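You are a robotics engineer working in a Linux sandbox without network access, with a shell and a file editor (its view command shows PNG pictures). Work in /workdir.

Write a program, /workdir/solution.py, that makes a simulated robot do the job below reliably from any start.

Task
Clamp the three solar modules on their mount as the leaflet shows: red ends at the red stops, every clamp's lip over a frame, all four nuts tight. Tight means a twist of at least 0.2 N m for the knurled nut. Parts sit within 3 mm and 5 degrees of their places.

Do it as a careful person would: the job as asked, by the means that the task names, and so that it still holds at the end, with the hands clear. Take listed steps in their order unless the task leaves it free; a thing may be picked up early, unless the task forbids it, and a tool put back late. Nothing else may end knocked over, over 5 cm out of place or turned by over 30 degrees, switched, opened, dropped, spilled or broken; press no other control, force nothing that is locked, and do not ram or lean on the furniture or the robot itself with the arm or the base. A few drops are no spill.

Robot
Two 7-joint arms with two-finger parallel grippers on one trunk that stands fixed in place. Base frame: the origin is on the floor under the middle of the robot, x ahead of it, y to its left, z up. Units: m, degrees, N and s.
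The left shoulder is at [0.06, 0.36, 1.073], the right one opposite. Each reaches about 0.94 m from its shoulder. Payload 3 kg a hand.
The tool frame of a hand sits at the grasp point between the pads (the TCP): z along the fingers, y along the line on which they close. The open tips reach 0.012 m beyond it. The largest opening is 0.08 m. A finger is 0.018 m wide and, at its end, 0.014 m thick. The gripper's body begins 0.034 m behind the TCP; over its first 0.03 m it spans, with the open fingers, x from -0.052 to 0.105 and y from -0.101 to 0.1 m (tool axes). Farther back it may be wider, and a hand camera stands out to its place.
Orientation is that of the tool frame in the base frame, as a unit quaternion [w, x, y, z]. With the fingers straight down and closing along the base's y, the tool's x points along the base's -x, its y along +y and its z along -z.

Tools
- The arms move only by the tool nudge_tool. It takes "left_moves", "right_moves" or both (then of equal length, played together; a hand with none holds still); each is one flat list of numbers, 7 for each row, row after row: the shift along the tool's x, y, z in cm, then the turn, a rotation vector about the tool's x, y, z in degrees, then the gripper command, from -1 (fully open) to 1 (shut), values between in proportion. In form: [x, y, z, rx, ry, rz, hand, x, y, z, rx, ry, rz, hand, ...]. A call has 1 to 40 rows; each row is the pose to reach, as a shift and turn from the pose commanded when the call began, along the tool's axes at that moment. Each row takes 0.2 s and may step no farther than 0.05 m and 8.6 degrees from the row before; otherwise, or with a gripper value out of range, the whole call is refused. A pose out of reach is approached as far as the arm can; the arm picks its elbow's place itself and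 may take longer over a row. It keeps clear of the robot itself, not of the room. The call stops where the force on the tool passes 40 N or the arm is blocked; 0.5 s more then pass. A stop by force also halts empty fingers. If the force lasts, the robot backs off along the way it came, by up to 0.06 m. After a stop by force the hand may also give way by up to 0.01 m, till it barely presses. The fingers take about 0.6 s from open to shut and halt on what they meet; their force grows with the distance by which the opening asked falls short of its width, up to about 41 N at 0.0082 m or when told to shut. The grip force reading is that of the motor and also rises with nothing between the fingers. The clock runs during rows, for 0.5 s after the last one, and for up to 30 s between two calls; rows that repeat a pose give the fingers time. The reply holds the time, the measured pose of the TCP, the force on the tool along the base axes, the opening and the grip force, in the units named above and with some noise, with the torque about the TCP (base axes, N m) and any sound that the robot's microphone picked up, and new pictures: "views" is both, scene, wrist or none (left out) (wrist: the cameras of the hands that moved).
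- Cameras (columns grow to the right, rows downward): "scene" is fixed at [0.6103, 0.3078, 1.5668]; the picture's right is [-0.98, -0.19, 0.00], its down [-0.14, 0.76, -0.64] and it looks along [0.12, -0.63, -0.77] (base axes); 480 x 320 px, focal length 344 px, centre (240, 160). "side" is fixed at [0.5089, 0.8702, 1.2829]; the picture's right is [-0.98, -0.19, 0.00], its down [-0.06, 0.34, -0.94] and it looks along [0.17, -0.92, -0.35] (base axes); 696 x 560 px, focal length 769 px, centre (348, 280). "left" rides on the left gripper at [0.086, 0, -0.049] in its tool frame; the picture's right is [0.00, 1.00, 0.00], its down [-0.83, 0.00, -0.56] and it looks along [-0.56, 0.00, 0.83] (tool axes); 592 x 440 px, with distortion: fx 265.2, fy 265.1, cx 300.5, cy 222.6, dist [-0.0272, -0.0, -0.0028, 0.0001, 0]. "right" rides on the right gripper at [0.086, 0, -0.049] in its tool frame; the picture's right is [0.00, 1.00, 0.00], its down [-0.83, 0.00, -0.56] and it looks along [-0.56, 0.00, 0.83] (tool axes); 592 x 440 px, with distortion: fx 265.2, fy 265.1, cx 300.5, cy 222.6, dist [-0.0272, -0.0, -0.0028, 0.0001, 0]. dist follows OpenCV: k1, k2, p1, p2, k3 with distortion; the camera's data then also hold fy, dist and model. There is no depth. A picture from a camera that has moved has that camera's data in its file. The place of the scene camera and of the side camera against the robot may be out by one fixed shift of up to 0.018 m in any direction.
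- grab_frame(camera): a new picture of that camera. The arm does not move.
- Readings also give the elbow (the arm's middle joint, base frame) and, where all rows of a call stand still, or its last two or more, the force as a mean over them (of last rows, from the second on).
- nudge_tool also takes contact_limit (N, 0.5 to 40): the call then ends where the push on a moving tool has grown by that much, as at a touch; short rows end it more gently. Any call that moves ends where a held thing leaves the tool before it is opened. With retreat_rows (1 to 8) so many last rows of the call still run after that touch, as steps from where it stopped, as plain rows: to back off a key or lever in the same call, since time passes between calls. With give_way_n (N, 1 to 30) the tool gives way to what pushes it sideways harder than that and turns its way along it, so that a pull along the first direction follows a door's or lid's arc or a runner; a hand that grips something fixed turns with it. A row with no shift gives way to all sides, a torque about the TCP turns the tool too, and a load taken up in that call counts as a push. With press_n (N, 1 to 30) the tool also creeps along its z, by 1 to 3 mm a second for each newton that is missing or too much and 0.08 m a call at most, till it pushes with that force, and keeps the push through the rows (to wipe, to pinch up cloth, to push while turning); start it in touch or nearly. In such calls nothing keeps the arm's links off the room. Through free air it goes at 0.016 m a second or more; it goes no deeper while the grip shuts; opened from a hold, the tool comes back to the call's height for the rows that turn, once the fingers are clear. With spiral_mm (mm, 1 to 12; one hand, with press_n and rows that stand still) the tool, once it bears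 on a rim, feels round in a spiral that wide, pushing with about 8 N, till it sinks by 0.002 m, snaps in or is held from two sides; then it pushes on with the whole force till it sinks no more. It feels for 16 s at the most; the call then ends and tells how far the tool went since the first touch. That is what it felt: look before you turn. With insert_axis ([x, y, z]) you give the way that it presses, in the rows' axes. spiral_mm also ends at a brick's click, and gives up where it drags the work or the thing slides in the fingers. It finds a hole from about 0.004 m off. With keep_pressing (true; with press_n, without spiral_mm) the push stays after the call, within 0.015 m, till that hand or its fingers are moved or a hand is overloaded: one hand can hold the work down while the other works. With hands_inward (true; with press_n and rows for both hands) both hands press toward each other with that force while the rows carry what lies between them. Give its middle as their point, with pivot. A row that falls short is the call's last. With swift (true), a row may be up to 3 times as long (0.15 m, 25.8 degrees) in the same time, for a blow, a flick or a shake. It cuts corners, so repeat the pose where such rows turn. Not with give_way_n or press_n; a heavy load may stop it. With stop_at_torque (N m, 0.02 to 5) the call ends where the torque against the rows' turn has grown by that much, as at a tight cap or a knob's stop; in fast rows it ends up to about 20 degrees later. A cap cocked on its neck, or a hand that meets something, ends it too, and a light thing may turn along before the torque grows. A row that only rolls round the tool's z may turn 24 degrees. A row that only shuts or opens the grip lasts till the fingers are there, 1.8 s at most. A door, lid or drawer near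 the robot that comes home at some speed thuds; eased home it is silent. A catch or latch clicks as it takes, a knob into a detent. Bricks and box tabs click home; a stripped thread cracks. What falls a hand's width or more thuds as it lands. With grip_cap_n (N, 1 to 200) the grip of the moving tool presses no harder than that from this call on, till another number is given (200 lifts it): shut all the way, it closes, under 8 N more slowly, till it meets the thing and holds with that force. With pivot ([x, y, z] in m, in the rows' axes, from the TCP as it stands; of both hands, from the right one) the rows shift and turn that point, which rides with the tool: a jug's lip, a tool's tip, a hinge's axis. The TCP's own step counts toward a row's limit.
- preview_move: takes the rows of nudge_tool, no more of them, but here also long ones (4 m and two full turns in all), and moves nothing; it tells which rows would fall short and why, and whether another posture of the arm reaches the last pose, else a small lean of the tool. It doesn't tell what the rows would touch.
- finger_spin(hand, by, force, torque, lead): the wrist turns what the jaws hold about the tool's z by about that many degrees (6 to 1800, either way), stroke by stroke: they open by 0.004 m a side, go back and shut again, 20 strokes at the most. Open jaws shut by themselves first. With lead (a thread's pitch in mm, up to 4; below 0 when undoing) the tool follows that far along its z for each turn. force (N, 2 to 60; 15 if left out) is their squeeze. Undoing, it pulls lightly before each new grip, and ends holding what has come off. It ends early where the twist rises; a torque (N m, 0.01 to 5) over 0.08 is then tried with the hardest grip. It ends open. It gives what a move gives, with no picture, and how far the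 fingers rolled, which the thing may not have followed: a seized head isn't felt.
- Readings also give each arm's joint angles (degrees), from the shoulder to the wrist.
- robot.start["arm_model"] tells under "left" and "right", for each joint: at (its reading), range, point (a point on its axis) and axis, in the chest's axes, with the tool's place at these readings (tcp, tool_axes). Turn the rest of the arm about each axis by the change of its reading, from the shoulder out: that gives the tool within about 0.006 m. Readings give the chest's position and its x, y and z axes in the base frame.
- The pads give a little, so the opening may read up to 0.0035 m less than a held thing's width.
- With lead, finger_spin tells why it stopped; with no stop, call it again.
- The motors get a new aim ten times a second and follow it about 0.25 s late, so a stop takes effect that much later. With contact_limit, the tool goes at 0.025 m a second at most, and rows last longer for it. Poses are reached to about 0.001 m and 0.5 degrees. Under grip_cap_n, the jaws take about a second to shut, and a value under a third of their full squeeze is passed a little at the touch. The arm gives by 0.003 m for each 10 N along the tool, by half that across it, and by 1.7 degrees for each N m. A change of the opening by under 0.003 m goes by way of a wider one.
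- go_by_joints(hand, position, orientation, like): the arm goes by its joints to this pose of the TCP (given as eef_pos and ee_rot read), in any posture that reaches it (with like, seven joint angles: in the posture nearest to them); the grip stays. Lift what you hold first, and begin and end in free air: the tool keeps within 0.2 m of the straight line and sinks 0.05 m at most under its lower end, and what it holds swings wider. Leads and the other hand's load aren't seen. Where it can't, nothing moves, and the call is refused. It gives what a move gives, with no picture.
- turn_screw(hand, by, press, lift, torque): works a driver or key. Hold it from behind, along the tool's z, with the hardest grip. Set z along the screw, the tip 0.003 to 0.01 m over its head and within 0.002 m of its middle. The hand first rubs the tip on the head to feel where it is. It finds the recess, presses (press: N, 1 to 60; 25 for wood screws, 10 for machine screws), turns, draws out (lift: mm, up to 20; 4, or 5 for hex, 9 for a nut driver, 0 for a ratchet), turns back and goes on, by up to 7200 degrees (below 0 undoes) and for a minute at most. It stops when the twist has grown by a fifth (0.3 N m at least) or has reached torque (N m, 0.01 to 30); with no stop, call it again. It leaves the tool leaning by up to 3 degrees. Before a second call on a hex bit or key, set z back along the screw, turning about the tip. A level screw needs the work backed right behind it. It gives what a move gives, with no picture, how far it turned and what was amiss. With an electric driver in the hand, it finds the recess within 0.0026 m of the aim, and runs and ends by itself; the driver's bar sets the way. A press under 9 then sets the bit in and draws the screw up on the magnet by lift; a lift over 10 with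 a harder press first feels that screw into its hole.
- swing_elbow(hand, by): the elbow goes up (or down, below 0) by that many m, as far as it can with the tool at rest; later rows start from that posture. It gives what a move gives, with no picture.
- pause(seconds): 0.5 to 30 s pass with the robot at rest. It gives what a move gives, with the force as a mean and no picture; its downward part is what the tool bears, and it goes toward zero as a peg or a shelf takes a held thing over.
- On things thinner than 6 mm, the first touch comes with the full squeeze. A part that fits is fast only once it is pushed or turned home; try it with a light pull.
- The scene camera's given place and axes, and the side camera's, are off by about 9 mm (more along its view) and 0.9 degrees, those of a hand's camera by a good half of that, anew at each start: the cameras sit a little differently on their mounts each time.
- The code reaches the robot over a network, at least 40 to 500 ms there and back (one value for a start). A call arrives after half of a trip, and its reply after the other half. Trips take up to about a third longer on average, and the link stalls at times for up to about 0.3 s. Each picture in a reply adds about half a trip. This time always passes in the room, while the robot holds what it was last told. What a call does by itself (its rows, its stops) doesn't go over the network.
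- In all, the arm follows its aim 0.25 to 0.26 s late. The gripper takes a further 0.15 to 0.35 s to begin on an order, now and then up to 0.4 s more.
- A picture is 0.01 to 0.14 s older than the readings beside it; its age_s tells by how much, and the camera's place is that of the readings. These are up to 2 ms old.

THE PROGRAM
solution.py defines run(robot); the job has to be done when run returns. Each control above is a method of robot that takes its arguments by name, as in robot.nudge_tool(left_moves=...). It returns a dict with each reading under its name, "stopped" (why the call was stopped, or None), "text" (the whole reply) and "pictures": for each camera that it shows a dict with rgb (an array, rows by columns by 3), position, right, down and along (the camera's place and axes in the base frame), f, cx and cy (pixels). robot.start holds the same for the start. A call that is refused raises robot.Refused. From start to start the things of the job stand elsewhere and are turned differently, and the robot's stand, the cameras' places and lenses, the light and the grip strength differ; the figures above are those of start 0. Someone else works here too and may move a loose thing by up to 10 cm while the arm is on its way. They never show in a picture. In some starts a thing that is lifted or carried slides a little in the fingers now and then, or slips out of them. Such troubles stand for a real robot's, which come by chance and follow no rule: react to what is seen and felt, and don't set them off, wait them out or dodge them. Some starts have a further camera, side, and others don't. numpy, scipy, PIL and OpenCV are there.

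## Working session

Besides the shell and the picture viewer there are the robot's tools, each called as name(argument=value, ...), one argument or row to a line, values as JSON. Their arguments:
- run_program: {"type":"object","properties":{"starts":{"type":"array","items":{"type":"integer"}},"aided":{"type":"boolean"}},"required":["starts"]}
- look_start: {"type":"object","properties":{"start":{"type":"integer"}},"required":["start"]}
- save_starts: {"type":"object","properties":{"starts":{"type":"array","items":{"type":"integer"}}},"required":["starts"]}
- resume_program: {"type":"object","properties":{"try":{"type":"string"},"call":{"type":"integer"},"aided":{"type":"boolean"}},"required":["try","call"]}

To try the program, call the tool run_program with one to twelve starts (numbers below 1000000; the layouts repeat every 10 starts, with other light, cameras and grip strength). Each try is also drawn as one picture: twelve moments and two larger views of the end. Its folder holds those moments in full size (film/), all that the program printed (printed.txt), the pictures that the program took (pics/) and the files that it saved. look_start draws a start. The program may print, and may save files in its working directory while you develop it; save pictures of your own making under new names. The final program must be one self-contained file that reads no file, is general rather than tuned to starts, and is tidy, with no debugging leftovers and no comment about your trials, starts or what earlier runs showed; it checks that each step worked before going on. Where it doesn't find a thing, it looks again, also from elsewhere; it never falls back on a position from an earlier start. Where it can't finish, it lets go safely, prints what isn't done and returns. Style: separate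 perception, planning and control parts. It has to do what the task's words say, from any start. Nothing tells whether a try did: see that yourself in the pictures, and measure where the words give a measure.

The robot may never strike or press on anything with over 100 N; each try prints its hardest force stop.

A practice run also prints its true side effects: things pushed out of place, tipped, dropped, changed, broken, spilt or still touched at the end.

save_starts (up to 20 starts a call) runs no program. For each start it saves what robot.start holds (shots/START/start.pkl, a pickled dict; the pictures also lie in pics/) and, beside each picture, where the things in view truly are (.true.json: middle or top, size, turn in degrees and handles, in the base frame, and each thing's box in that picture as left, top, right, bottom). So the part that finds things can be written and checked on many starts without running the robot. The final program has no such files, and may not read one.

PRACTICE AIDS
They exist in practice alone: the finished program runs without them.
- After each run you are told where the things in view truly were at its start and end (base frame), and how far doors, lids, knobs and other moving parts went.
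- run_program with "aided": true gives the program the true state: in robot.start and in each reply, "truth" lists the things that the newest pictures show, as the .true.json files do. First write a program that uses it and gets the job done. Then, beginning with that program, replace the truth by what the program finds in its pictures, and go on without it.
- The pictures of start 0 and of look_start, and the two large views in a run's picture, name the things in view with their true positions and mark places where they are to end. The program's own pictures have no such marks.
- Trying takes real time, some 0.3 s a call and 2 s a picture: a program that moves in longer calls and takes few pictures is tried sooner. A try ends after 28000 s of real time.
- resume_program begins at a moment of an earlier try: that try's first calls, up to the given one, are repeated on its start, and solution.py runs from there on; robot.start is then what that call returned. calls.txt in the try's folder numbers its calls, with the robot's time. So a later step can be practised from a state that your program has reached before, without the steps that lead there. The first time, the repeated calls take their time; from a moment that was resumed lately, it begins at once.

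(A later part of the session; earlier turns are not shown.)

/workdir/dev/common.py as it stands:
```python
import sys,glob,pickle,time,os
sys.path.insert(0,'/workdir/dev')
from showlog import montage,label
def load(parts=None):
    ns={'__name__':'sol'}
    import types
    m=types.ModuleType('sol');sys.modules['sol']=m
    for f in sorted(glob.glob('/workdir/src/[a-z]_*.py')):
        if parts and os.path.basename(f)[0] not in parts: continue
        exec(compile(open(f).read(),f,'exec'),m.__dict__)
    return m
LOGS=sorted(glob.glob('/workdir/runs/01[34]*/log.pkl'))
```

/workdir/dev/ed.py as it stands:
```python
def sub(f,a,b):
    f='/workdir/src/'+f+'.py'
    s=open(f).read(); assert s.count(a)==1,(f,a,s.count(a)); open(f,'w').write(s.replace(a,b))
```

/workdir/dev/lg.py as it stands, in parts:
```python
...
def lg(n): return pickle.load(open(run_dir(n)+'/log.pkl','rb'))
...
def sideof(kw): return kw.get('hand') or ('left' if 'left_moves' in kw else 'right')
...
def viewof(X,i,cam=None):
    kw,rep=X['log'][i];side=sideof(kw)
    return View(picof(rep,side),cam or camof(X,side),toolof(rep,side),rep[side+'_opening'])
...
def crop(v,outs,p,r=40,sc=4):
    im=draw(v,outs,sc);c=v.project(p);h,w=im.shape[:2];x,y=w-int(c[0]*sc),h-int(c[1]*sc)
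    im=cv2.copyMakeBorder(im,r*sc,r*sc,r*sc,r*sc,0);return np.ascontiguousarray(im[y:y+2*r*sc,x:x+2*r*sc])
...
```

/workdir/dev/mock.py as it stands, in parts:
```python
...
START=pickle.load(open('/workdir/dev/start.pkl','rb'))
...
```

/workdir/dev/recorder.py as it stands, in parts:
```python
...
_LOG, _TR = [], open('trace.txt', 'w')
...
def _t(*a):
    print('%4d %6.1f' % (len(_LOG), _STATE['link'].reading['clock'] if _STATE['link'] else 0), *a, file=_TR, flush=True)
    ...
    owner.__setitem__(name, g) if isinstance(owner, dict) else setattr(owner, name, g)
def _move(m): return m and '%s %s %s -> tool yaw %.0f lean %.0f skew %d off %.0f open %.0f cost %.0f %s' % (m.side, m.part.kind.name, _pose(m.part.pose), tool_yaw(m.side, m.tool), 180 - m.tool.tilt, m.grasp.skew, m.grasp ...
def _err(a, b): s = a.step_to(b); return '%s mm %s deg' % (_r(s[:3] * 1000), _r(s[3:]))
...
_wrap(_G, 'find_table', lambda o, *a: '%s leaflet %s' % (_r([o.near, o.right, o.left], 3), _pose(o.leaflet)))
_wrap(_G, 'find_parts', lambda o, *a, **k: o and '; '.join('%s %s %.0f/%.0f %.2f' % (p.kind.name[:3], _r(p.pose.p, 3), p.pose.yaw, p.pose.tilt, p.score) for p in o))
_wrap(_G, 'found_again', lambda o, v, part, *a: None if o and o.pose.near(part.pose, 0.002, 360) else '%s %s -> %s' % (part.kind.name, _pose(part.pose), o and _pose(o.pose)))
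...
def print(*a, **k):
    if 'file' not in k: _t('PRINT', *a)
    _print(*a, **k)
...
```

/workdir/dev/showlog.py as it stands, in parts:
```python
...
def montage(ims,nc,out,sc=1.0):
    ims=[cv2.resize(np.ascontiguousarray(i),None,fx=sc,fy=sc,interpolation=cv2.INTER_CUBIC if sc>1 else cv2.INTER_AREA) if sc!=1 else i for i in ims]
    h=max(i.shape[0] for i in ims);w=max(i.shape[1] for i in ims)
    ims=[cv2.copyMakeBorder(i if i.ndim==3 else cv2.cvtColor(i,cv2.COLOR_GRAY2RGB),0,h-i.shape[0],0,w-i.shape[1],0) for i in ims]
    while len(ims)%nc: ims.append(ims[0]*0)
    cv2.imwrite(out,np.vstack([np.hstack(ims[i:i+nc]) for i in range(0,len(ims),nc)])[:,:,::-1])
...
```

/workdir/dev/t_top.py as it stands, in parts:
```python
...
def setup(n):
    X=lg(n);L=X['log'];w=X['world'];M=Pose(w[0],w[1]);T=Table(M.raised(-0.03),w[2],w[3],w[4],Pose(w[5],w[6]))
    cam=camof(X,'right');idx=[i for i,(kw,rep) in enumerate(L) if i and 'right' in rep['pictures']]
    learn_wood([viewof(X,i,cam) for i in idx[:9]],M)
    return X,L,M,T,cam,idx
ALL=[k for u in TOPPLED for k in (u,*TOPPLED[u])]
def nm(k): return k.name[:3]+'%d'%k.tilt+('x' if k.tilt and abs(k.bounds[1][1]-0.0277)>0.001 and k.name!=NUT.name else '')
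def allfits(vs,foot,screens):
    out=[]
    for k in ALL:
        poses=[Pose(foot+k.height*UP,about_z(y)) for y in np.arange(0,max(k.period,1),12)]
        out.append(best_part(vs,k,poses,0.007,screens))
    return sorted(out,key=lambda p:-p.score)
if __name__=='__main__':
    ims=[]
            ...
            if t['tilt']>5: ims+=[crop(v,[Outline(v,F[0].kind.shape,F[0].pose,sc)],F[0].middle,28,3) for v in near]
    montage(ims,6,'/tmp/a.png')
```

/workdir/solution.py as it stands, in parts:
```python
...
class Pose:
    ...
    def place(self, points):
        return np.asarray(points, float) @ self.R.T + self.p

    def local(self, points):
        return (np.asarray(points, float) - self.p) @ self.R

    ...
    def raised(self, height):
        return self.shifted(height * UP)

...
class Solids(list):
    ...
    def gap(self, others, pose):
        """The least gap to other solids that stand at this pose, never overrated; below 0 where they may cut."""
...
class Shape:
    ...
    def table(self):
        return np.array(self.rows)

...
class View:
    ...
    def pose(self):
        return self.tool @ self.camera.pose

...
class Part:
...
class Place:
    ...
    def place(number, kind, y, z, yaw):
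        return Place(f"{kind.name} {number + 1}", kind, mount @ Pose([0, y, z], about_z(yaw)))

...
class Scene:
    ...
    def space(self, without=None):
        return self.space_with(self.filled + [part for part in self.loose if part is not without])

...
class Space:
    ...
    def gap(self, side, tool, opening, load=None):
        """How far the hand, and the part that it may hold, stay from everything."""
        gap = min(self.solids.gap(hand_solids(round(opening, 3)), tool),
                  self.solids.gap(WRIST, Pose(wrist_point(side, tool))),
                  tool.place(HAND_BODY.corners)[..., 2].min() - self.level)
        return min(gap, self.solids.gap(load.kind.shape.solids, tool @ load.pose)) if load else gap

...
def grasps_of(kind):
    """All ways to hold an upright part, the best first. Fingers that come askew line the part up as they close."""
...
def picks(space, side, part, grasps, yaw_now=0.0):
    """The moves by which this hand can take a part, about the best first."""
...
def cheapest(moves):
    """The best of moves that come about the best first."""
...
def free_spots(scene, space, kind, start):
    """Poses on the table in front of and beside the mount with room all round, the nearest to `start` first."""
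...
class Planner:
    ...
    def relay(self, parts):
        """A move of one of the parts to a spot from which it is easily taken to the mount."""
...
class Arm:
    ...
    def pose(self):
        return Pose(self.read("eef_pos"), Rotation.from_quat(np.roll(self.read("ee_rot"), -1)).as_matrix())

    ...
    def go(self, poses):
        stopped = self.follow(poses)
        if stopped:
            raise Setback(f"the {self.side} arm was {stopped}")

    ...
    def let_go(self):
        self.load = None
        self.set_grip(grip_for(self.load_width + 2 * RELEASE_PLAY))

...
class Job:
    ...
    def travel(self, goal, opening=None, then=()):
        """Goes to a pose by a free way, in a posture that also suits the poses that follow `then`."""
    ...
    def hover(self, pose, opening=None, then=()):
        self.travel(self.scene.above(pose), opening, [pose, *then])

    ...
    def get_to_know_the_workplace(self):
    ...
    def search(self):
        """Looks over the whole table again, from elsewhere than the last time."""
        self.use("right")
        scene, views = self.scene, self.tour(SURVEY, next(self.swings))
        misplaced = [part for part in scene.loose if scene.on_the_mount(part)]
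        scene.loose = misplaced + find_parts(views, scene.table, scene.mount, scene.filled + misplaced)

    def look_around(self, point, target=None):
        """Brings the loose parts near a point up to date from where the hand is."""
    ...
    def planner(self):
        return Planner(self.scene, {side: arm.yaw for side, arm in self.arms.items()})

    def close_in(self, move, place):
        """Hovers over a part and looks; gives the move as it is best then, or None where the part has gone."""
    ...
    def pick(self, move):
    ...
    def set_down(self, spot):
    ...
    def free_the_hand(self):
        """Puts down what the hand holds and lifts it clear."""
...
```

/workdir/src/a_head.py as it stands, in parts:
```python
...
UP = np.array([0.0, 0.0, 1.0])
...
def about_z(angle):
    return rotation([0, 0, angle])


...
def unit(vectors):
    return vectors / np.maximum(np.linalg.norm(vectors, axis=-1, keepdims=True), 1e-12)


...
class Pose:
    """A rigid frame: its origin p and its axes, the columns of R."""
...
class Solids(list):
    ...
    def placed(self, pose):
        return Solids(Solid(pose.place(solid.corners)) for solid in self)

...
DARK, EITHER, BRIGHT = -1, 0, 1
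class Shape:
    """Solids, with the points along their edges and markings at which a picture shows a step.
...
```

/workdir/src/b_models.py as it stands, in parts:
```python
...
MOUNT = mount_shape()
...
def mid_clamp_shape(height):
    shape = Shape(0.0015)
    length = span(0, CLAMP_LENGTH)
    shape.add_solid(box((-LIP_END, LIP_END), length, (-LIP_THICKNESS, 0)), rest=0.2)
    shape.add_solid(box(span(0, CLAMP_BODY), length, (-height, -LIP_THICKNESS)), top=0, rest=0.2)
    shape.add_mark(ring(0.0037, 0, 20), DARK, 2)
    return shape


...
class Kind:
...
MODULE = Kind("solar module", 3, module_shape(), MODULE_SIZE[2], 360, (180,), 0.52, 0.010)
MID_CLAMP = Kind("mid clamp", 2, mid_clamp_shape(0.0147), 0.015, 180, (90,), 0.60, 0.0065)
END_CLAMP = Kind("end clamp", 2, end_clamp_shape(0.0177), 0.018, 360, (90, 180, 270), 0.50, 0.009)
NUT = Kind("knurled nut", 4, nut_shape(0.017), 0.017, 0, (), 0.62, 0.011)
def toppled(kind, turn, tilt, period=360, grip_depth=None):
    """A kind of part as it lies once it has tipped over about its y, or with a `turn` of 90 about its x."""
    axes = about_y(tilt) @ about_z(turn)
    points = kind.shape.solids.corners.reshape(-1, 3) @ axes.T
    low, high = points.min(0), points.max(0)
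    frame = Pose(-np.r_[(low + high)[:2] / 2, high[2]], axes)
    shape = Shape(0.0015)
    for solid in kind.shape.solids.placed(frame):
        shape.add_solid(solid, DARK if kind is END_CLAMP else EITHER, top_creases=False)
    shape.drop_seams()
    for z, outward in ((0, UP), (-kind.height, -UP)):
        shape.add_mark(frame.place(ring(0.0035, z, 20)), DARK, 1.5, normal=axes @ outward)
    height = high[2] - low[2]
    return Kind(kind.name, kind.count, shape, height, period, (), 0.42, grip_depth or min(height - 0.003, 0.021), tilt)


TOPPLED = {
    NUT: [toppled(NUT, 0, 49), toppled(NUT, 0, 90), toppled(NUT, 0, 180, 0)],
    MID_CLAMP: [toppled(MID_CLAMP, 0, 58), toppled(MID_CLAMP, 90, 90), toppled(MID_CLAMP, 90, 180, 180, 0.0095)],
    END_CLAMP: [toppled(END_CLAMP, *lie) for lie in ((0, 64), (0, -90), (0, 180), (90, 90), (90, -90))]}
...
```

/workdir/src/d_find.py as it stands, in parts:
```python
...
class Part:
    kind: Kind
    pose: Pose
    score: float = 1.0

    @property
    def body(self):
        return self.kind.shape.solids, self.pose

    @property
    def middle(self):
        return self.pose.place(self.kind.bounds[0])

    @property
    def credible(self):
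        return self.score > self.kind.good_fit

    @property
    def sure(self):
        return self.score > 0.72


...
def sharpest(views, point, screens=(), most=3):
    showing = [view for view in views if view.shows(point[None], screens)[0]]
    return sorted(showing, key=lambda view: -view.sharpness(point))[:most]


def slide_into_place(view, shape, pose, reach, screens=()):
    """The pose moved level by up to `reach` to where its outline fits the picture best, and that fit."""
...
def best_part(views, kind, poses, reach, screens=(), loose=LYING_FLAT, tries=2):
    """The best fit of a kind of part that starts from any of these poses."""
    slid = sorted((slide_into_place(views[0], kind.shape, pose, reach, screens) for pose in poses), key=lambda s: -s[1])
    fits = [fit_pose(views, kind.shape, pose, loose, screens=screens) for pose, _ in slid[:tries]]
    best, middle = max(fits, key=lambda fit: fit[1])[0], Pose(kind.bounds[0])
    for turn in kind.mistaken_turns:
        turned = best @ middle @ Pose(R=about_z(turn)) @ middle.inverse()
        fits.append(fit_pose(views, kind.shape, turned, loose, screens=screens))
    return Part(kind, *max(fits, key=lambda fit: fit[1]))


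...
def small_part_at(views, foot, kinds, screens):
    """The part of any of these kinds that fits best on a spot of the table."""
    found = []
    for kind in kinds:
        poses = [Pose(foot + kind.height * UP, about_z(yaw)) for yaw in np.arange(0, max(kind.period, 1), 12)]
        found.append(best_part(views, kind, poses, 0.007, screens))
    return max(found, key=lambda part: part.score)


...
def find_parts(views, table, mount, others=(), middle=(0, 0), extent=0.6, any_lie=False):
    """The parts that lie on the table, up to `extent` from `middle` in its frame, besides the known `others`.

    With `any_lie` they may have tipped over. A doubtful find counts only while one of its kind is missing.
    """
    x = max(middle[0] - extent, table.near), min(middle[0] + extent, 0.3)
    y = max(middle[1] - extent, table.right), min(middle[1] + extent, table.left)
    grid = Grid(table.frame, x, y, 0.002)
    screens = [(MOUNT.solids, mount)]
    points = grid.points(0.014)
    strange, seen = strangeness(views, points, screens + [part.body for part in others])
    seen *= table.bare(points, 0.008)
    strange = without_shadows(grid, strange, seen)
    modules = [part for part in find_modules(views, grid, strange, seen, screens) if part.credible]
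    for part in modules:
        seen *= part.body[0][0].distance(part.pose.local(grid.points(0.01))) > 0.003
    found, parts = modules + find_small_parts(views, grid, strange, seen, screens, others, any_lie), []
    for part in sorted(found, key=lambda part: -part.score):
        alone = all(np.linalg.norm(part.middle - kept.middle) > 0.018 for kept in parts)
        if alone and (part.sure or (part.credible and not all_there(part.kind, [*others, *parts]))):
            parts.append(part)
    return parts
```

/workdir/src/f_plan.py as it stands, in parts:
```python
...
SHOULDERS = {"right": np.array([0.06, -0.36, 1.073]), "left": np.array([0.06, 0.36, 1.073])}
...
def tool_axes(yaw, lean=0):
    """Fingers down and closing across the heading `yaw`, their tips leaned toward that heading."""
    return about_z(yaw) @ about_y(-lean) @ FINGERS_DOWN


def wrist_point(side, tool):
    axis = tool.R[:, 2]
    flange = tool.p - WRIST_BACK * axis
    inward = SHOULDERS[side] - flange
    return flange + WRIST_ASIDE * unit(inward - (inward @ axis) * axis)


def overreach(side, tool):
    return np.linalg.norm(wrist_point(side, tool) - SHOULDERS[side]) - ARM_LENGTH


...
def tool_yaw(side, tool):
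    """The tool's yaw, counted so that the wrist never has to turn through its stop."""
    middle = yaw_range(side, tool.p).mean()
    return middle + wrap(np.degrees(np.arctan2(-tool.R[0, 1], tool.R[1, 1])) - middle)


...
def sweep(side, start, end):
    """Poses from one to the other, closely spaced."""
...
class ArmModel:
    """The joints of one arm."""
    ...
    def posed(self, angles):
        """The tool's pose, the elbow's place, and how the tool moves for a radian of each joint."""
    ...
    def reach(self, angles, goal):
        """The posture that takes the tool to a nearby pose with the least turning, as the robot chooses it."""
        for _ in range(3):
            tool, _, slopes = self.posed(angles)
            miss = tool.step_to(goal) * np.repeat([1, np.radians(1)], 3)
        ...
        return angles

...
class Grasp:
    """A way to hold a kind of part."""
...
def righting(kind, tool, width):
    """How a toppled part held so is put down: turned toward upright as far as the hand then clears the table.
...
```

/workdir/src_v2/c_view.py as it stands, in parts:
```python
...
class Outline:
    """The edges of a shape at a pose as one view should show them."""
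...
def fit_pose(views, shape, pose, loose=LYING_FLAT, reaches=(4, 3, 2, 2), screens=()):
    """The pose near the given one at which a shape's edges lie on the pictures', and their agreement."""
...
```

```bash
cat /tmp/bash_jobs.1000/2197a4d0f989/stdout | sed 's/\[([-0-9, ()]*)\]//'
```

```text
0 t862 cpu41 room 0.171 lim -8 posts 10 left 0 [-61, 36, -249, -73, -16]  r j7=-217 at [ 0.68 -0.6   0.76] yaw 162 lean -24
1 t933 cpu45 room 0.176 lim -7 posts 9 left 1 [-61, -16, -25, -83, -247, -73]  r j6=-40 at [ 0.57 -0.51  0.76] yaw 145 lean -42
2 t953 cpu40 room 0.175 lim 11 posts 11 left 1 [-29, -249, -73]   no knurled nut . ('knu', 90, [-0.035, -0.02], 33)
3 t931 cpu42 room 0.177 lim -5 posts 9 left 0 [10, -22, -67, -21, -20, -247, -73]  r j6=-38 at [ 0.61 -0.37  0.76] yaw 159 lean -42
4 t1136 cpu49 room 0.180 lim -2 posts 12 left 0 [-25, -252, -100, -31, -124, -60, -67, -255, -73]  r j6=-35 at [ 0.62 -0.2   0.76] yaw 179 lean -42
6 t691 cpu33 room 0.176 lim 17 posts 4 left 1 [-40, -19, -22]   no end clamp . ('end', -90, [-0.092, -0.054], 67)
7 t929 cpu58 room 0.187 lim -17 posts 8 left 0 [-18, -67, -16]  r j6=-50 at [ 0.55 -0.2   0.76] yaw 196 lean -42 no knurled nut . ('knu', 49, [-0.039, -0.089], -46)
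8 t1115 cpu47 room 0.177 lim -10 posts 16 left 0 [-115, -51, -249, -73, -16, -73, -247, -73]  r j6=-43 at [ 0.57 -0.25  0.76] yaw 176 lean -42
9 t783 cpu62 room 0.173 lim -2 posts 11 left 0 [-35, -91, -42, -83]  r j6=-35 at [ 0.65 -0.41  0.76] yaw 182 lean -39
11 t565 cpu34 room 0.176 lim 21 posts 3 left 1 [-61, 22]   no solar module . ('sol', 0, [0.007, -0.391], 29)
18 t391 cpu14 room 0.177 lim 26 posts 6 left 0 []   no solar module . ('sol', 0, [0.059, 0.238], -81)
19 t510 cpu19 room 0.186 lim 24 posts 4 left 0 [-39, -8]   no mid clamp . ('mid', 0, [0.141, 0.225], 178)
20 t420 cpu37 room 0.176 lim 20 posts 6 left 0 [-27]   no solar module . ('sol', 0, [-0.11, -0.398], 7)
21 t588 cpu21 room 0.176 lim 18 posts 1 left 0 [-13]   no end clamp . ('end', 0, [0.117, 0.225], 27)
22 t408 cpu21 room 0.175 lim 20 posts 6 left 0 [-15]   no solar module . ('sol', 0, [0.134, 0.187], 104)
33 t436 cpu20 room 0.177 lim 22 posts 2 left 0 [10]   no solar module . ('sol', 0, [0.056, -0.338], 91)
35 t392 cpu18 room 0.177 lim 20 posts 2 left 0 [16]   no solar module . ('sol', 0, [0.051, 0.246], -117)
37 t451 cpu36 room 0.176 lim 19 posts 2 left 0 [-18, -18]   no solar module . ('sol', 0, [0.097, 0.287], 175)
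60 t428 cpu67 room 0.176 lim 20 posts 4 left 0 [11]   no solar module . ('sol', 0, [0.05, -0.399], -13)
61 t555 cpu22 room 0.176 lim 26 posts 4 left 0 [-16]   no end clamp . ('end', 0, [0.139, 0.292], 43)
69 t410 cpu37 room 0.186 lim 18 posts 5 left 0 [-60]   no solar module . ('sol', 0, [0.131, 0.298], 9)
10 t672 cpu24 room 0.168 lim -7 posts 9 left 0 [-6, 36]  r j7=-216 at [ 0.68 -0.6   0.76] yaw 162 lean -24
30 t662 cpu25 room 0.165 lim -4 posts 9 left 0 [36, -14, -14]  r j7=-213 at [ 0.68 -0.6   0.76] yaw 162 lean -24
50 t824 cpu32 room 0.162 lim -2 posts 9 left 0 [-6, 36]  r j7=-211 at [ 0.68 -0.6   0.76] yaw 162 lean -24
```

```bash
cd /workdir/dev; cat > t_moved.py <<'E'
from lg import *
np.set_printoptions(linewidth=220,suppress=True,precision=3)
names=[MODULE.name,MID_CLAMP.name,END_CLAMP.name,NUT.name];seen=set();ini={}
for d in sorted(sum([glob.glob('../runs/%s*'%a) for a in sys.argv[1:]],[])):
    if not os.path.exists(d+'/log.pkl'): continue
    X=lg(d);L=X['log']
    if 'truth' not in L[0][1]: continue
    known=[];tools=[]
    for i,(kw,rep) in enumerate(L):
        s=sideof(kw)
        if rep[s+'_eef_pos'][2]<0.85 and rep[s+'_finger_force']>15: tools.append(np.array(rep[s+'_eef_pos'][:2]))
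        for t in rep.get('truth',[]) if rep['pictures'] else []:
            c=np.array(t['centre'])
            if t['name'] in names and c[2]<0.765 and not any(n==t['name'] and np.linalg.norm(c-k)<0.012 for n,k in known):
                if i>25 or sum(n==t['name'] for n,k in known)>={'s':3,'k':4}.get(t['name'][0],2):
                    if not any(np.linalg.norm(c[:2]-p)<0.05 for p in tools[-6:]):
                        o=min((k for n,k in known if n==t['name']),key=lambda k:np.linalg.norm(c-k));print(d[-3:],i,t['name'],o[:2],'->',c[:2],round(np.linalg.norm(c-o),3),t['yaw'])
                else: ini.setdefault(t['name'],set()).add(tuple(c[:2].round(2)))
                known.append((t['name'],c))
im=np.full((500,1000,3),255,np.uint8)
for n,col in zip(names,[(255,0,0),(0,160,0),(0,0,0),(0,0,255)]):
    a=np.array(list(ini[n]));print(n,a.min(0),a.max(0))
    print(sorted([tuple(map(float,p)) for p in a if p[0]>0.8]))
E
python t_moved.py 015 022
```

```text
100 93 solar module [ 0.724 -0.609] -> [ 0.725 -0.519] 0.09 -110.0
103 200 end clamp [ 0.625 -0.195] -> [ 0.675 -0.229] 0.06 72.0
104 173 end clamp [ 0.674 -0.015] -> [ 0.577 -0.019] 0.097 -163.0
111 191 end clamp [ 0.561 -0.284] -> [ 0.559 -0.36 ] 0.076 -125.0
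115 75 solar module [0.847 0.043] -> [0.769 0.041] 0.078 -106.0
115 256 end clamp [ 0.647 -0.294] -> [ 0.654 -0.218] 0.076 173.0
solar module [ 0.66 -0.61] [0.91 0.07]
[(0.82, -0.03), (0.83, -0.42), (0.83, 0.04), (0.83, 0.05), (0.84, -0.47), (0.84, 0.03), (0.85, -0.48), (0.85, 0.04), (0.86, 0.07), (0.91, -0.46)]
mid clamp [ 0.55 -0.22] [0.87 0.05]
[(0.87, -0.03)]
end clamp [ 0.56 -0.31] [0.87 0.13]
[(0.87, 0.06)]
knurled nut [ 0.55 -0.51] [ 0.76 -0.14]
[]
```

```bash
cd /workdir/dev; python - <<'E'
from lg import *
import mock
M=ArmModel(mock.START['arm_model']['right'],Pose(mock.START['chest position']));q0=np.array(mock.START['right_joint angles']);P0=M.posed(q0)[0]
for p,yaw,lean in (((.57,-.51,.76),145,-42),((.61,-.37,.76),159,-42),((.62,-.2,.76),179,-42),((.55,-.2,.76),0,42),((.65,-.41,.76),0,39),((.65,-.3,.76),0,24),((.55,-.3,.76),0,24),((.55,-.3,.76),0,0),((.55,-.3,.836),0,24),((.6,-.3,.836),0,42),((.7,-.3,.76),0,42),((.6,-.3,.76),60,42),((.6,-.3,.76),0,-42),((.55,-.33,1.08),0,12)):
    T=Pose(p,tool_axes(yaw,lean));q=q0
    for P in sweep('right',P0,T): q=M.reach(q,P)
    line=wrist_point('right',T)-SHOULDERS['right'];d=np.linalg.norm(line)
    g=np.degrees(np.arccos(unit(line)@T.R[:,2]));b=np.degrees(np.arccos((0.3928**2+d*d-0.3266**2)/(2*0.3928*d)))
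    print(p,yaw,lean,q.round(),'d %.2f gamma %.0f beta %.0f  %.0f'%(d,g,b,g-b))
E
```

```text
(0.57, -0.51, 0.76) 145 -42 [ -12.   32.   -4.  127. -148.   22.  -14.] d 0.39 gamma 22 beta 49  -27
(0.61, -0.37, 0.76) 159 -42 [  -1.   33.   -0.  124. -143.   22.  -20.] d 0.41 gamma 24 beta 48  -24
(0.62, -0.2, 0.76) 179 -42 [   8.   37.    7.  118. -142.   20.  -28.] d 0.44 gamma 24 beta 46  -22
(0.55, -0.2, 0.76) 0 42 [   7.   30.   10.  131. -147.   27.  158.] d 0.38 gamma 21 beta 50  -29
(0.65, -0.41, 0.76) 0 39 [-30.  49.  28. 130.  17. -35. -35.] d 0.44 gamma 24 beta 45  -22
(0.65, -0.3, 0.76) 0 24 [ 12.  39.  -8. 128. -11. -11.  19.] d 0.46 gamma 46 beta 44  1
(0.55, -0.3, 0.76) 0 24 [ 24.  34. -18. 146. -15. -23.  26.] d 0.37 gamma 41 beta 51  -10
(0.55, -0.3, 0.76) 0 0 [  0.  28.   5. 136.  -9.  16.  14.] d 0.42 gamma 75 beta 47  28
(0.55, -0.3, 0.836) 0 24 [ 31.  20. -32. 147. -47. -13.  51.] d 0.34 gamma 52 beta 52  -0
(0.6, -0.3, 0.836) 0 42 [ 55.  44. -53. 144. -28. -41.  53.] d 0.37 gamma 26 beta 51  -25
(0.7, -0.3, 0.76) 0 42 [ 17.  49. -11. 121.  -0. -32.  13.] d 0.49 gamma 22 beta 42  -19
(0.6, -0.3, 0.76) 60 42 [   3.   33.   -1.  126.   96.   36. -147.] d 0.43 gamma 55 beta 47  9
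(0.6, -0.3, 0.76) 0 -42 [-1. 52.  8. 87. -2. 84.  7.] d 0.62 gamma 123 beta 27  96
(0.55, -0.33, 1.08) 0 12 [ -6. -16.  10. 138.   3.  46.   2.] d 0.41 gamma 106 beta 48  58
```

```bash
cd /workdir/dev; python - <<'E'
from ed import sub
sub('f_plan','''ARM_LENGTH = 0.716  # from the shoulder to the wrist, with the elbow not quite straight
''','''UPPER_ARM, FOREARM = 0.3266, 0.3928
ARM_LENGTH = 0.716  # from the shoulder to the wrist, with the elbow not quite straight
''')
sub('f_plan','''def yaw_range(side, point):''','''def wrist_bend(side, tool):
    """How far the fingers point down from the forearm's line, with the elbow up."""
    line = wrist_point(side, tool) - SHOULDERS[side]
    length = np.linalg.norm(line)
    forearm = np.arccos(min((FOREARM ** 2 + length ** 2 - UPPER_ARM ** 2) / (2 * FOREARM * length), 1))
    return np.degrees(np.arccos(line @ tool.R[:, 2] / length) - forearm)


def yaw_range(side, point):''')
sub('f_plan','''    low, high = yaw_range(side, tool.p)
    return overreach(side, tool) < -spare and low <= tool_yaw(side, tool) <= high
''','''    low, high = yaw_range(side, tool.p)
    high -= np.interp(tool.p[1], (-0.6, -0.45), (20, 0))  # far out on the right, the elbow is kept inward
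    return overreach(side, tool) < -spare and low <= tool_yaw(side, tool) <= high and wrist_bend(side, tool) > -14
''')
sub('f_plan','''    most_skew = {MODULE: 20, MID_CLAMP: 40, END_CLAMP: 40}.get(kind, 0)
''','''    most_skew = 20 if kind is MODULE else 40 * bool(kind.period)
''')
sub('f_plan','''        if kind.tilt:
            held, tilt = righting(kind, spot @ hand, width)
            cost += 2 * tilt
        for skew in range(-most_skew, most_skew + 1, 10):
            fits_mount = fits and not skew and (-24 <= lean <= 12 if kind is MODULE else lean == 0)
            grasps.append(Grasp(spot @ Pose(R=about_z(skew)) @ hand, held, width, skew,
                                cost + 0.6 * max(abs(lean), 180 - held.tilt) + 0.9 * abs(skew), fits_mount))
''','''        for skew in range(-most_skew, most_skew + 1, 10):
            tool = spot @ Pose(R=about_z(skew)) @ hand
            put, tilt = righting(kind, tool, width) if kind.tilt and not skew else (held, abs(kind.tilt))
            effort = cost + 0.6 * max(abs(lean), 180 - put.tilt) + 0.9 * abs(skew) + 2 * tilt
            fits_mount = fits and not skew and (-24 <= lean <= 12 if kind is MODULE else lean == 0)
            grasps.append(Grasp(tool, put, width, skew, effort, fits_mount))
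''')
E
cat > mk.sh <<'E'
#!/bin/bash
# mk.sh listA listB args...
a=$1;b=$2;shift;shift
(python mock.py $a 0 "$@" > m_a.txt 2>&1 & python mock.py $b 0 "$@" > m_b.txt 2>&1; wait)
cat m_a.txt m_b.txt | sed 's/calls [0-9]* //; s/miss 0.0 //; s/was found within reach//; s/Setback: //; s/\[([-0-9, ()]*)\]//'
E
chmod +x mk.sh; ./mk.sh 0,1,2,3,4 5,6,7,8,9 0 0 0.35
```

```text
0 t874 cpu29 room 0.176 lim 13 posts 6 left 0 [-61, -27, -249, -73, -16]  
1 t917 cpu33 room 0.176 lim 11 posts 4 left 1 [-61, -16, -25, -83, -247, -77]  
2 t978 cpu52 room 0.171 lim 10 posts 16 left 1 [-232, -29, -116, -30, -249, -73]  
3 t914 cpu46 room 0.176 lim 10 posts 4 left 0 [10, -22, -67, -21, -20, -247, -77]  
4 t990 cpu64 room 0.179 lim 10 posts 6 left 0 [-25, -82, -225, -73, -73, -255, -73]  
5 t907 cpu37 room 0.177 lim 9 posts 15 left 1 [-35, -82, -16, -249, -77]  
6 t1090 cpu56 room 0.177 lim 6 posts 18 left 1 [-40, -19, -22, -227, -91, -77, -247, -77]  
7 t912 cpu135 room 0.179 lim 13 posts 3 left 0 [-18, -73, -16]   no knurled nut . ('knu', 49, [-0.039, -0.089], -46)
8 t1102 cpu33 room 0.177 lim 13 posts 13 left 0 [-115, -51, -249, -73, -16, -73, -247, -77]  
9 t782 cpu57 room 0.181 lim 17 posts 7 left 0 [-35, -91, -42, -83]  
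```

```bash
cd /workdir; cat > dev/x_topple.py <<'E'

# test bed: topple small parts, then find and right them
def _compare(self):
    seen = {}
    for kw, rep in _LOG[-19:]:
        for t in rep.get("truth", []) if rep["pictures"] else []:
            if t["name"] in ("mid clamp", "end clamp", "knurled nut"):
                seen[tuple(t["centre"])] = t
    out, left = [], [p for p in self.scene.loose if p.kind is not MODULE]
    for t in seen.values():
        p = min(left, key=lambda p: np.linalg.norm(p.middle - t["centre"]), default=None)
        if p is None or np.linalg.norm(p.middle - t["centre"]) > 0.012:
            out.append("MISSED %s%d@%s" % (t["name"][:3], t["tilt"], t["centre"])); continue
        left.remove(p)
        bad = p.kind.name != t["name"] or abs(abs(p.kind.tilt) - t["tilt"]) > 8
        if bad: out.append("WRONG %s%d as %s%d %.2f" % (t["name"][:3], t["tilt"], p.kind.name[:3], p.kind.tilt, p.score))
        elif p.kind.tilt: out.append("%s%d %.2f" % (t["name"][:3], p.kind.tilt, p.score))
    out += ["FALSE %s%d %.2f" % (p.kind.name[:3], p.kind.tilt, p.score) for p in left]
    _t("COMPARE", *out)
    return out
def _do2(self):
    self.get_to_know_the_workplace()
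    rng = np.random.default_rng(int(1e5 * self.scene.mount.p[0]))
    scene = self.scene; arm = self.arm; n = 0
    parts = [p for p in scene.loose if p.kind is not MODULE]
    for part in [parts[i] for i in rng.permutation(len(parts))]:
        try:
            if part not in scene.loose or n >= 4: continue
            pl = self.planner()
            lean, across = rng.choice([0, 42]), rng.random() < 0.4 and part.kind is not NUT
            grasps = [g for g in grasps_of(part.kind) if not g.skew and abs(180 - g.tool.tilt - lean) < 1 and (abs(g.tool.R[0, 1]) > 0.9) == across
                      and (not lean or g.tool.R[2, 0] > 0) or part.kind is NUT and not lean and g.cost == 0]
            move = cheapest(picks(pl.space(part), "right", part, grasps, arm.yaw))
            if move is None or move.cost - move.grasp.cost > 20: continue
            self.hover(move.tool, move.opening)
            self.look_around(part.pose.p, part)
            if part not in scene.loose: continue
            self.pick(move); n += 1
            spot = next(s for s in free_spots(scene, scene.space(), part.kind, Pose(scene.table.frame.place([-0.17, rng.uniform(-0.22, 0.1), 0.02]))) if scene.table.frame.local(s.p)[0] > scene.table.near + 0.09)
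            yaw = rng.choice([-80, 80])
            self.travel(Pose(spot.p + [0, 0, 0.12], tool_axes(yaw, 0)))
            goal = Pose(spot.p + [0, 0, 0.05], tool_axes(yaw, rng.choice([50, 65, 80]) * (-1 if lean else 1)))
            while scene.space().gap("right", goal, 0.04) < 0.008 and goal.p[2] < 0.9: goal = goal.raised(0.005)
            self.travel(goal)
            arm.let_go()
            arm.go([arm.aim.raised(0.06)])
            scene.loose.append(Part(part.kind, spot))
        except Setback as e:
            print("topple:", e); self.free_the_hand()
    self.search(); print(*_compare(self), sep=", ")
    for k in range(7):
        try:
            toppled = [p for p in scene.loose if p.kind.tilt]
            if not toppled: break
            move = self.planner().relay(toppled)
            if move is None: print("no move"); break
            move = self.close_in(move, next(p for p in scene.places if p.kind.name == move.part.kind.name))
            if move:
                self.pick(move); self.set_down(move.spot)
        except Setback as e:
            print("right:", e); self.free_the_hand()
        self.search(); print("->", *_compare(self), sep=", ")
Job.do = _do2
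Job.what_is_not_done = lambda self: []
E
sed -i "s/return m and '%s %s %s -> tool/return m and '%s %s%d %s -> tool/; s/% (m.side, m.part.kind.name, _pose/% (m.side, m.part.kind.name, m.part.kind.tilt, _pose/; s/'%s %s %.0f\/%.0f %.2f' % (p.kind.name\[:3\], /'%s%d %s %.0f\/%.0f %.2f' % (p.kind.name[:3], p.kind.tilt, /" dev/recorder.py
cat src/[a-z]_*.py dev/x_topple.py dev/recorder.py > solution.py; python -m py_compile solution.py
```

```text
(no output)
```

run_program(
  starts=[103,105,107],
  aided=true,
)

```text
start 103: the program ran to its end; ended at 593 s after 212 calls; force stops 0; side effects: none; picture: runs/025_start103/film.png
truly, at the start (base frame, m): solar module middle [0.804, 0.063, 0.747], turned 128.0 degrees; solar module middle [0.828, -0.416, 0.747], turned -65.0 degrees; solar module middle [0.742, -0.538, 0.747], turned -88.0 degrees; end clamp middle [0.623, -0.009, 0.749], turned -154.0 degrees; mid clamp middle [0.599, -0.098, 0.747], turned 115.0 degrees; mid clamp middle [0.685, -0.082, 0.747], turned -73.0 degrees; end clamp middle [0.625, -0.195, 0.749], turned 71.0 degrees; knurled nut middle [0.758, -0.214, 0.748], turned 103.0 degrees; knurled nut middle [0.613, -0.317, 0.748], turned -120.0 degrees; knurled nut middle [0.643, -0.373, 0.748], turned 123.0 degrees; knurled nut middle [0.584, -0.369, 0.748], turned -171.0 degrees
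truly, at the end (base frame, m): solar module middle [0.804, 0.063, 0.747], turned 128.0 degrees; solar module middle [0.828, -0.416, 0.747], turned -65.0 degrees; solar module middle [0.742, -0.538, 0.747], turned -88.0 degrees; end clamp middle [0.623, -0.009, 0.749], turned -154.0 degrees; mid clamp middle [0.608, -0.259, 0.747], turned 10.0 degrees; mid clamp middle [0.685, -0.082, 0.747], turned -73.0 degrees; end clamp middle [0.599, -0.043, 0.749], turned -80.0 degrees; knurled nut middle [0.758, -0.214, 0.748], turned 103.0 degrees; knurled nut middle [0.57, -0.324, 0.748], turned -83.0 degrees; knurled nut middle [0.643, -0.373, 0.748], turned 123.0 degrees; knurled nut middle [0.553, 0.037, 0.748], turned 51.0 degrees
knu180 0.65, MISSED knu180@[0.663, -0.002, 0.748], FALSE knu49 0.68
->, knu49 0.66, WRONG knu180 as knu0 0.65
->, knu180 0.69
->, knu90 0.71
->
Done: all parts sit, all nuts are tight.
strokes

start 105: the program ran to its end; ended at 893 s after 314 calls; force stops 0; side effects: none; picture: runs/025_start105/film.png
truly, at the start (base frame, m): solar module middle [0.847, 0.043, 0.747], turned -106.0 degrees; solar module middle [0.795, -0.431, 0.747], turned -106.0 degrees; solar module middle [0.744, -0.568, 0.747], turned 158.0 degrees; end clamp middle [0.624, 0.09, 0.749], turned 140.0 degrees; mid clamp middle [0.587, 0.004, 0.747], turned 146.0 degrees; mid clamp middle [0.691, -0.203, 0.747], turned 18.0 degrees; end clamp middle [0.694, -0.285, 0.749], turned -173.0 degrees; knurled nut middle [0.55, -0.226, 0.748], turned -37.0 degrees; knurled nut middle [0.551, -0.297, 0.748], turned 161.0 degrees; knurled nut middle [0.623, -0.407, 0.748], turned -87.0 degrees; knurled nut middle [0.549, -0.374, 0.748], turned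 -160.0 degrees
truly, at the end (base frame, m): solar module middle [0.847, 0.043, 0.747], turned -106.0 degrees; solar module middle [0.795, -0.431, 0.747], turned -106.0 degrees; solar module middle [0.744, -0.568, 0.747], turned 158.0 degrees; end clamp middle [0.592, -0.119, 0.749], turned 80.0 degrees; mid clamp middle [0.61, -0.212, 0.747], turned 100.0 degrees; mid clamp middle [0.617, -0.349, 0.747], turned 9.0 degrees; end clamp middle [0.668, -0.476, 0.749], turned -114.0 degrees; knurled nut middle [0.611, -0.255, 0.748], turned -40.0 degrees; knurled nut middle [0.551, -0.297, 0.748], turned 161.0 degrees; knurled nut middle [0.63, -0.414, 0.748], turned -114.0 degrees; knurled nut middle [0.571, -0.454, 0.748], turned -167.0 degrees
topple: the fingers did not close on the knurled nut
topple: the knurled nut slipped out of the fingers
WRONG end90 as end64 0.52, mid180 0.82, knu49 0.58, knu180 0.64
->, MISSED end90@[0.606, -0.18, 0.752], mid180 0.75, knu180 0.64
->, WRONG end90 as end180 0.53, mid180 0.77, knu49 0.65
->, MISSED end90@[0.606, -0.18, 0.752], mid180 0.76
->, WRONG end90 as end180 0.49
->, WRONG end0 as end180 0.72
->, end-90 0.69
->
Done: all parts sit, all nuts are tight.
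strokes

start 107: the program ran to its end; ended at 573 s after 216 calls; force stops 0; side effects: none; picture: runs/025_start107/film.png
truly, at the start (base frame, m): solar module middle [0.751, 0.014, 0.747], turned -133.0 degrees; solar module middle [0.703, -0.443, 0.747], turned -88.0 degrees; solar module middle [0.688, -0.588, 0.747], turned -140.0 degrees; end clamp middle [0.631, -0.041, 0.749], turned -40.0 degrees; mid clamp middle [0.545, -0.073, 0.747], turned 5.0 degrees; mid clamp middle [0.654, -0.157, 0.747], turned -83.0 degrees; end clamp middle [0.644, -0.226, 0.749], turned 41.0 degrees; knurled nut middle [0.573, -0.253, 0.748], turned 58.0 degrees; knurled nut middle [0.614, -0.35, 0.748], turned -73.0 degrees; knurled nut middle [0.632, -0.283, 0.748], turned 93.0 degrees; knurled nut middle [0.593, -0.427, 0.748], turned -171.0 degrees
truly, at the end (base frame, m): solar module middle [0.751, 0.014, 0.747], turned -133.0 degrees; solar module middle [0.703, -0.443, 0.747], turned -88.0 degrees; solar module middle [0.688, -0.588, 0.747], turned -140.0 degrees; end clamp middle [0.59, -0.055, 0.749], turned -80.0 degrees; mid clamp middle [0.614, -0.118, 0.747], turned -170.0 degrees; mid clamp middle [0.654, -0.157, 0.747], turned -83.0 degrees; end clamp middle [0.644, -0.226, 0.749], turned 41.0 degrees; knurled nut middle [0.573, -0.253, 0.748], turned 58.0 degrees; knurled nut middle [0.646, -0.352, 0.748], turned 63.0 degrees; knurled nut middle [0.632, -0.283, 0.748], turned 93.0 degrees; knurled nut middle [0.59, -0.374, 0.748], turned -176.0 degrees
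end64 0.86, knu90 0.63, knu180 0.66
->, MISSED knu90@[0.663, -0.385, 0.753], knu180 0.64
->, MISSED knu90@[0.663, -0.385, 0.753], knu49 0.77, FALSE knu90 0.62
->, knu90 0.58
->
Done: all parts sit, all nuts are tight.
strokes
```

```bash
cd /workdir/dev; cat > t_top2.py <<'E'
from t_top import *
import re
def searches(d):
    return [int(l.split()[0]) for l in open(d+'/trace.txt') if 'COMPARE' in l]
def cases(pat):
    for d in sorted(glob.glob('../runs/%s*'%pat)):
        X,L,M,T,cam,idx=setup(d)
        for e in searches(d):
            ii=[i for i in idx if i<e][-9:];vs=[viewof(X,i,cam) for i in ii]
            tr={tuple(t['centre']):t for i in ii for t in L[i][1]['truth'] if t['name'] in [k.name for k in ALL]}
            yield d,e,vs,M,T,list(tr.values())
if __name__=='__main__':
    ims=[];want=eval(sys.argv[1])
    for d,e,vs,M,T,tr in cases('025'):
        sc=[(MOUNT.solids,M)]
        for t in tr:
            if (int(d[-3:]),searches(d).index(e),t['name'][:3],t['tilt']) in want and (t['tilt'] or t['centre'][1]>-0.3):
                foot=np.array([*t['centre'][:2],T.frame.p[2]]);near=sharpest(vs,foot+0.017*UP,sc);F=allfits(near,foot,sc)
                print(d[-3:],e,t['name'],t['tilt'],t['centre'],' '.join('%s %.2f'%(nm(p.kind),p.score) for p in F[:5]))
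                for f in F[:2]: ims+=[crop(v,[Outline(v,f.kind.shape,f.pose,sc)],foot+0.01*UP,36,3) for v in near]
    montage(ims,6,'/tmp/a.png')
E
python t_top2.py "[(103,1,'knu',180),(105,0,'end',90),(105,1,'end',90),(105,5,'end',0),(107,1,'knu',90)]"
```

```text
103 116 knurled nut 180 [0.663, -0.002, 0.748] knu0 0.65 knu180 0.61 mid180x 0.51 mid0 0.48 knu49 0.47
105 92 end clamp 90 [0.606, -0.18, 0.752] end64 0.52 end180 0.49 end0 0.45 mid58 0.44 end-90 0.42
105 122 end clamp 90 [0.606, -0.18, 0.752] end180 0.44 mid58 0.39 end0 0.38 end90x 0.37 mid0 0.37
105 250 end clamp 0 [0.592, -0.119, 0.749] end0 0.89 mid0 0.73 end180 0.71 mid180x 0.57 end64 0.55
105 250 end clamp 0 [0.694, -0.285, 0.749] end180 0.72 end0 0.71 mid0 0.70 mid180x 0.55 mid58 0.47
107 114 knurled nut 90 [0.663, -0.385, 0.753] knu90 0.46 knu180 0.37 mid0 0.37 knu0 0.36 mid58 0.35
```

View /tmp/a.png

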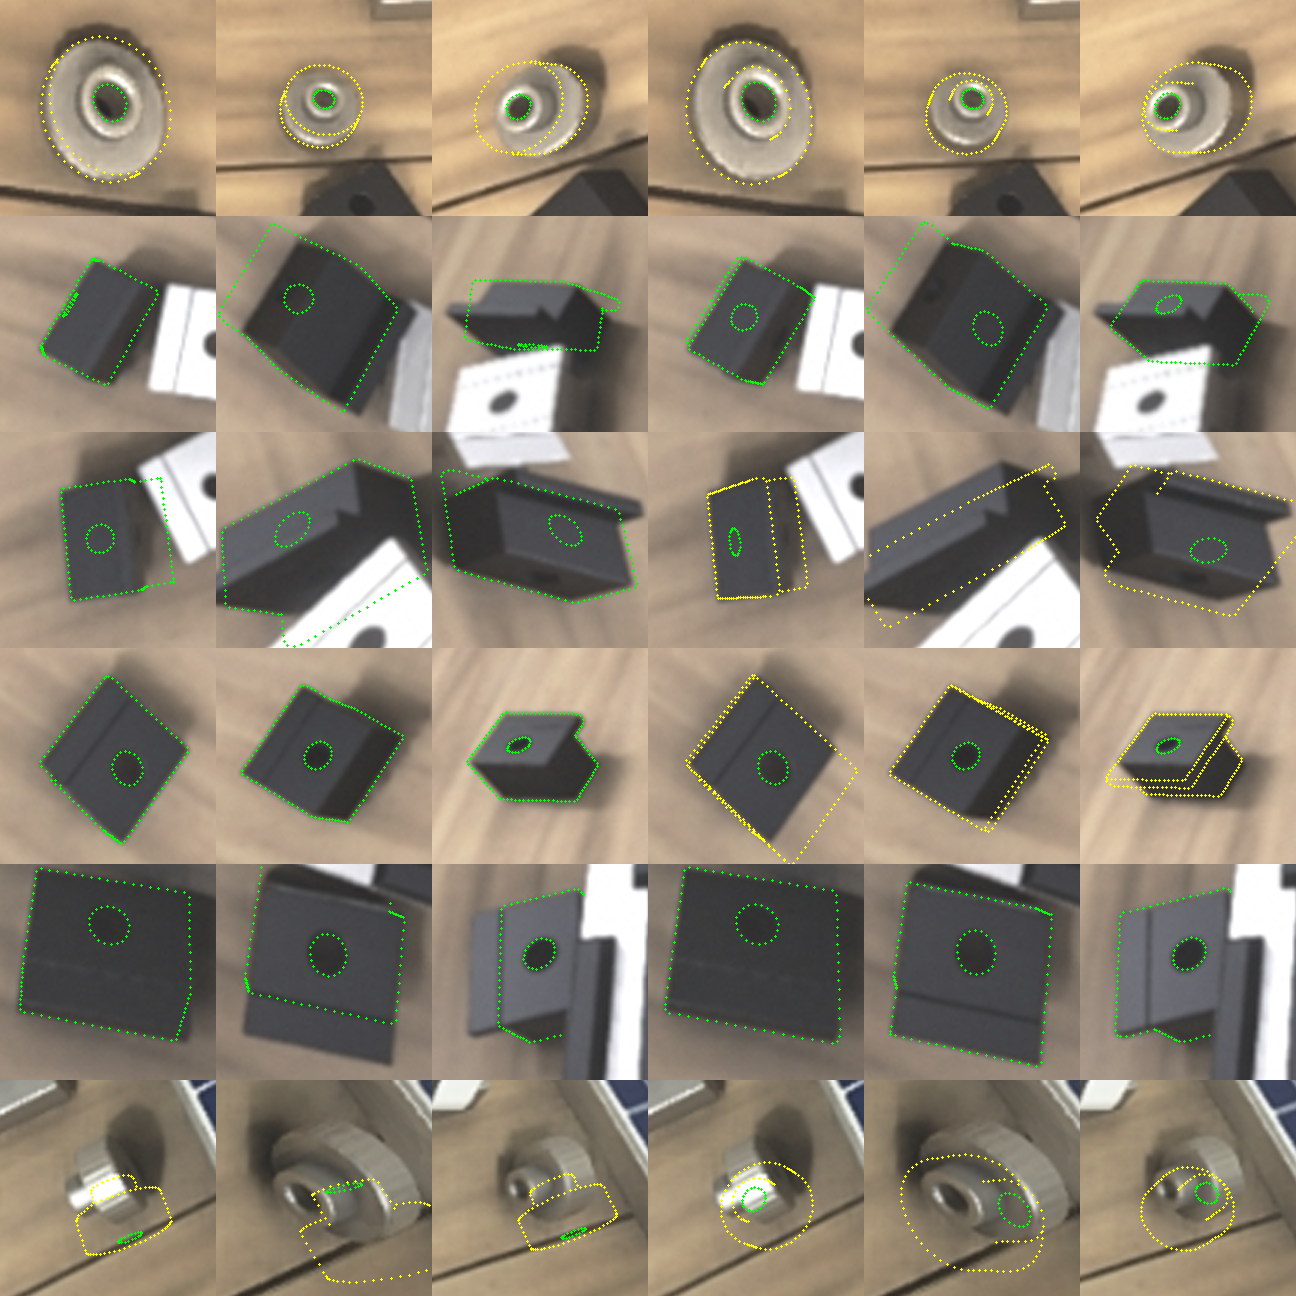

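```bash
cd /workdir/dev; python - <<'E'
from ed import sub
sub('b_models','DARK if kind is END_CLAMP else EITHER, top_creases=False)','DARK if black else EITHER, top_creases=not black)')
sub('b_models','''    shape = Shape(0.0015)
    for solid in kind.shape.solids.placed(frame):''','''    shape, black = Shape(0.0015), kind is END_CLAMP
    for solid in kind.shape.solids.placed(frame):''')
sub('b_models','''    return Kind(kind.name, kind.count, shape, height, period, (), 0.42, grip_depth or min(height - 0.003, 0.021), tilt)
''','''    return Kind(kind.name, kind.count, shape, height, period, (180,) * (period == 360), 0.45 if kind is NUT else 0.54,
                grip_depth or min(height - 0.003, 0.021), tilt)
''')
sub('d_find','''    @property
    def credible(self):
        return self.score > self.kind.good_fit
''','''    @property
    def margin(self):
        return self.score - self.kind.good_fit

    @property
    def credible(self):
        return self.margin > 0
''')
sub('d_find','''    slid = sorted((slide_into_place(views[0], kind.shape, pose, reach, screens) for pose in poses), key=lambda s: -s[1])
    fits = [fit_pose(views, kind.shape, pose, loose, screens=screens) for pose, _ in slid[:tries]]
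''','''    slid = sorted((slide_into_place(views[0], kind.shape, pose, reach, screens) for pose in poses), key=lambda s: -s[1])
    if kind.tilt:
        slid = sorted(((pose, score + sum(slide_into_place(view, kind.shape, pose, 0.002, screens)[1] for view in views[1:]))
                       for pose, score in slid), key=lambda s: -s[1])
    fits = [fit_pose(views, kind.shape, pose, loose, screens=screens) for pose, _ in slid[:tries]]
''')
sub('d_find','''        found.append(best_part(views, kind, poses, 0.007, screens))
    return max(found, key=lambda part: part.score)''','''        found.append(best_part(views, kind, poses, 0.007, screens))
    return max(found, key=lambda part: part.margin)''')
sub('d_find','sorted(found, key=lambda part: -part.score)','sorted(found, key=lambda part: -part.margin)')
E
cat > t_top3.py <<'E'
from t_top2 import *
from multiprocessing import Pool
def compare(P,tr,M):
    out,left=[],[p for p in P if p.kind is not MODULE]
    for t in tr:
        if t['centre'][2]>0.765: continue
        p=min(left,key=lambda p:np.linalg.norm(p.middle-t['centre']),default=None)
        if p is None or np.linalg.norm(p.middle-t['centre'])>0.012: out.append('MISSED %s%d'%(t['name'][:3],t['tilt']));continue
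        left.remove(p)
        if p.kind.name!=t['name'] or abs(abs(p.kind.tilt)-t['tilt'])>8: out.append('WRONG %s%d as %s %.2f'%(t['name'][:3],t['tilt'],nm(p.kind),p.score))
        elif p.kind.tilt or p.score<0.72: out.append('%s %.2f'%(nm(p.kind),p.score))
    return out+['FALSE %s %.2f'%(nm(p.kind),p.score) for p in left]
def one(a):
    d,e=a;X,L,M,T,cam,idx=setup(d);ii=[i for i in idx if i<e][-9:];vs=[viewof(X,i,cam) for i in ii]
    tr=list({tuple(t['centre']):t for i in ii for t in L[i][1]['truth'] if t['name'] in [k.name for k in ALL+[MODULE]]}.values())
    oth=[Part({k.name:k for k in [*TOPPLED,MODULE]}[t['name']],Pose(np.array(t['centre'])+[0,0,0.008],about_z(t['yaw']+90*('mod' in t['name'])))) for t in tr if t['centre'][2]>0.765]
    t0=time.time();P=find_parts(vs,T,M,oth,any_lie=True)
    return '%s %d %.0fs %s'%(d[-3:],e,time.time()-t0,', '.join(compare(P,[t for t in tr if 'mod' not in t['name']],M)))
if __name__=='__main__':
    C=[(d,e) for d in sorted(glob.glob('../runs/025*')) for e in searches(d)]+[('../runs/024_start104',173),('../runs/024_start104',191),('../runs/022_start112',230),('../runs/022_start115',275)]
    with Pool(2) as p:
        for r in p.imap(one,C): print(r,flush=True)
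E
OMP_NUM_THREADS=1 python t_top3.py
```

```text
103 84 27s knu180 0.71, MISSED knu180, FALSE knu49 0.68
103 116 27s knu49 0.66, knu180 0.65
103 146 20s knu180 0.71
103 176 21s knu90 0.67
103 209 12s 
105 92 93s end-90 0.64, mid180x 0.84, knu49 0.58, knu180 0.68
105 122 75s end-90 0.54, mid180x 0.80, end0 0.64, knu180 0.69
105 152 64s end-90 0.58, mid180x 0.81, end0 0.68, knu49 0.65
105 189 57s MISSED end90, mid180x 0.80, end0 0.71
105 219 33s end-90 0.68, end0 0.69
105 250 37s end0 0.71
105 280 30s end-90 0.69
105 313 26s end0 0.68
107 84 52s end64 0.86, knu90 0.63, knu180 0.70, FALSE knu49 0.64
107 114 20s MISSED knu90, knu180 0.69
107 147 18s knu90 0.65, knu49 0.77
107 181 44s end0 0.72, knu90 0.57
107 213 12s 
104 173 59s end-90x 0.76, MISSED knu90, knu49 0.74, FALSE knu90 0.53
104 191 56s end-90x 0.81, MISSED knu90, knu49 0.70, FALSE knu49 0.47
112 230 24s knu49 0.69
115 275 44s end180 0.67
```

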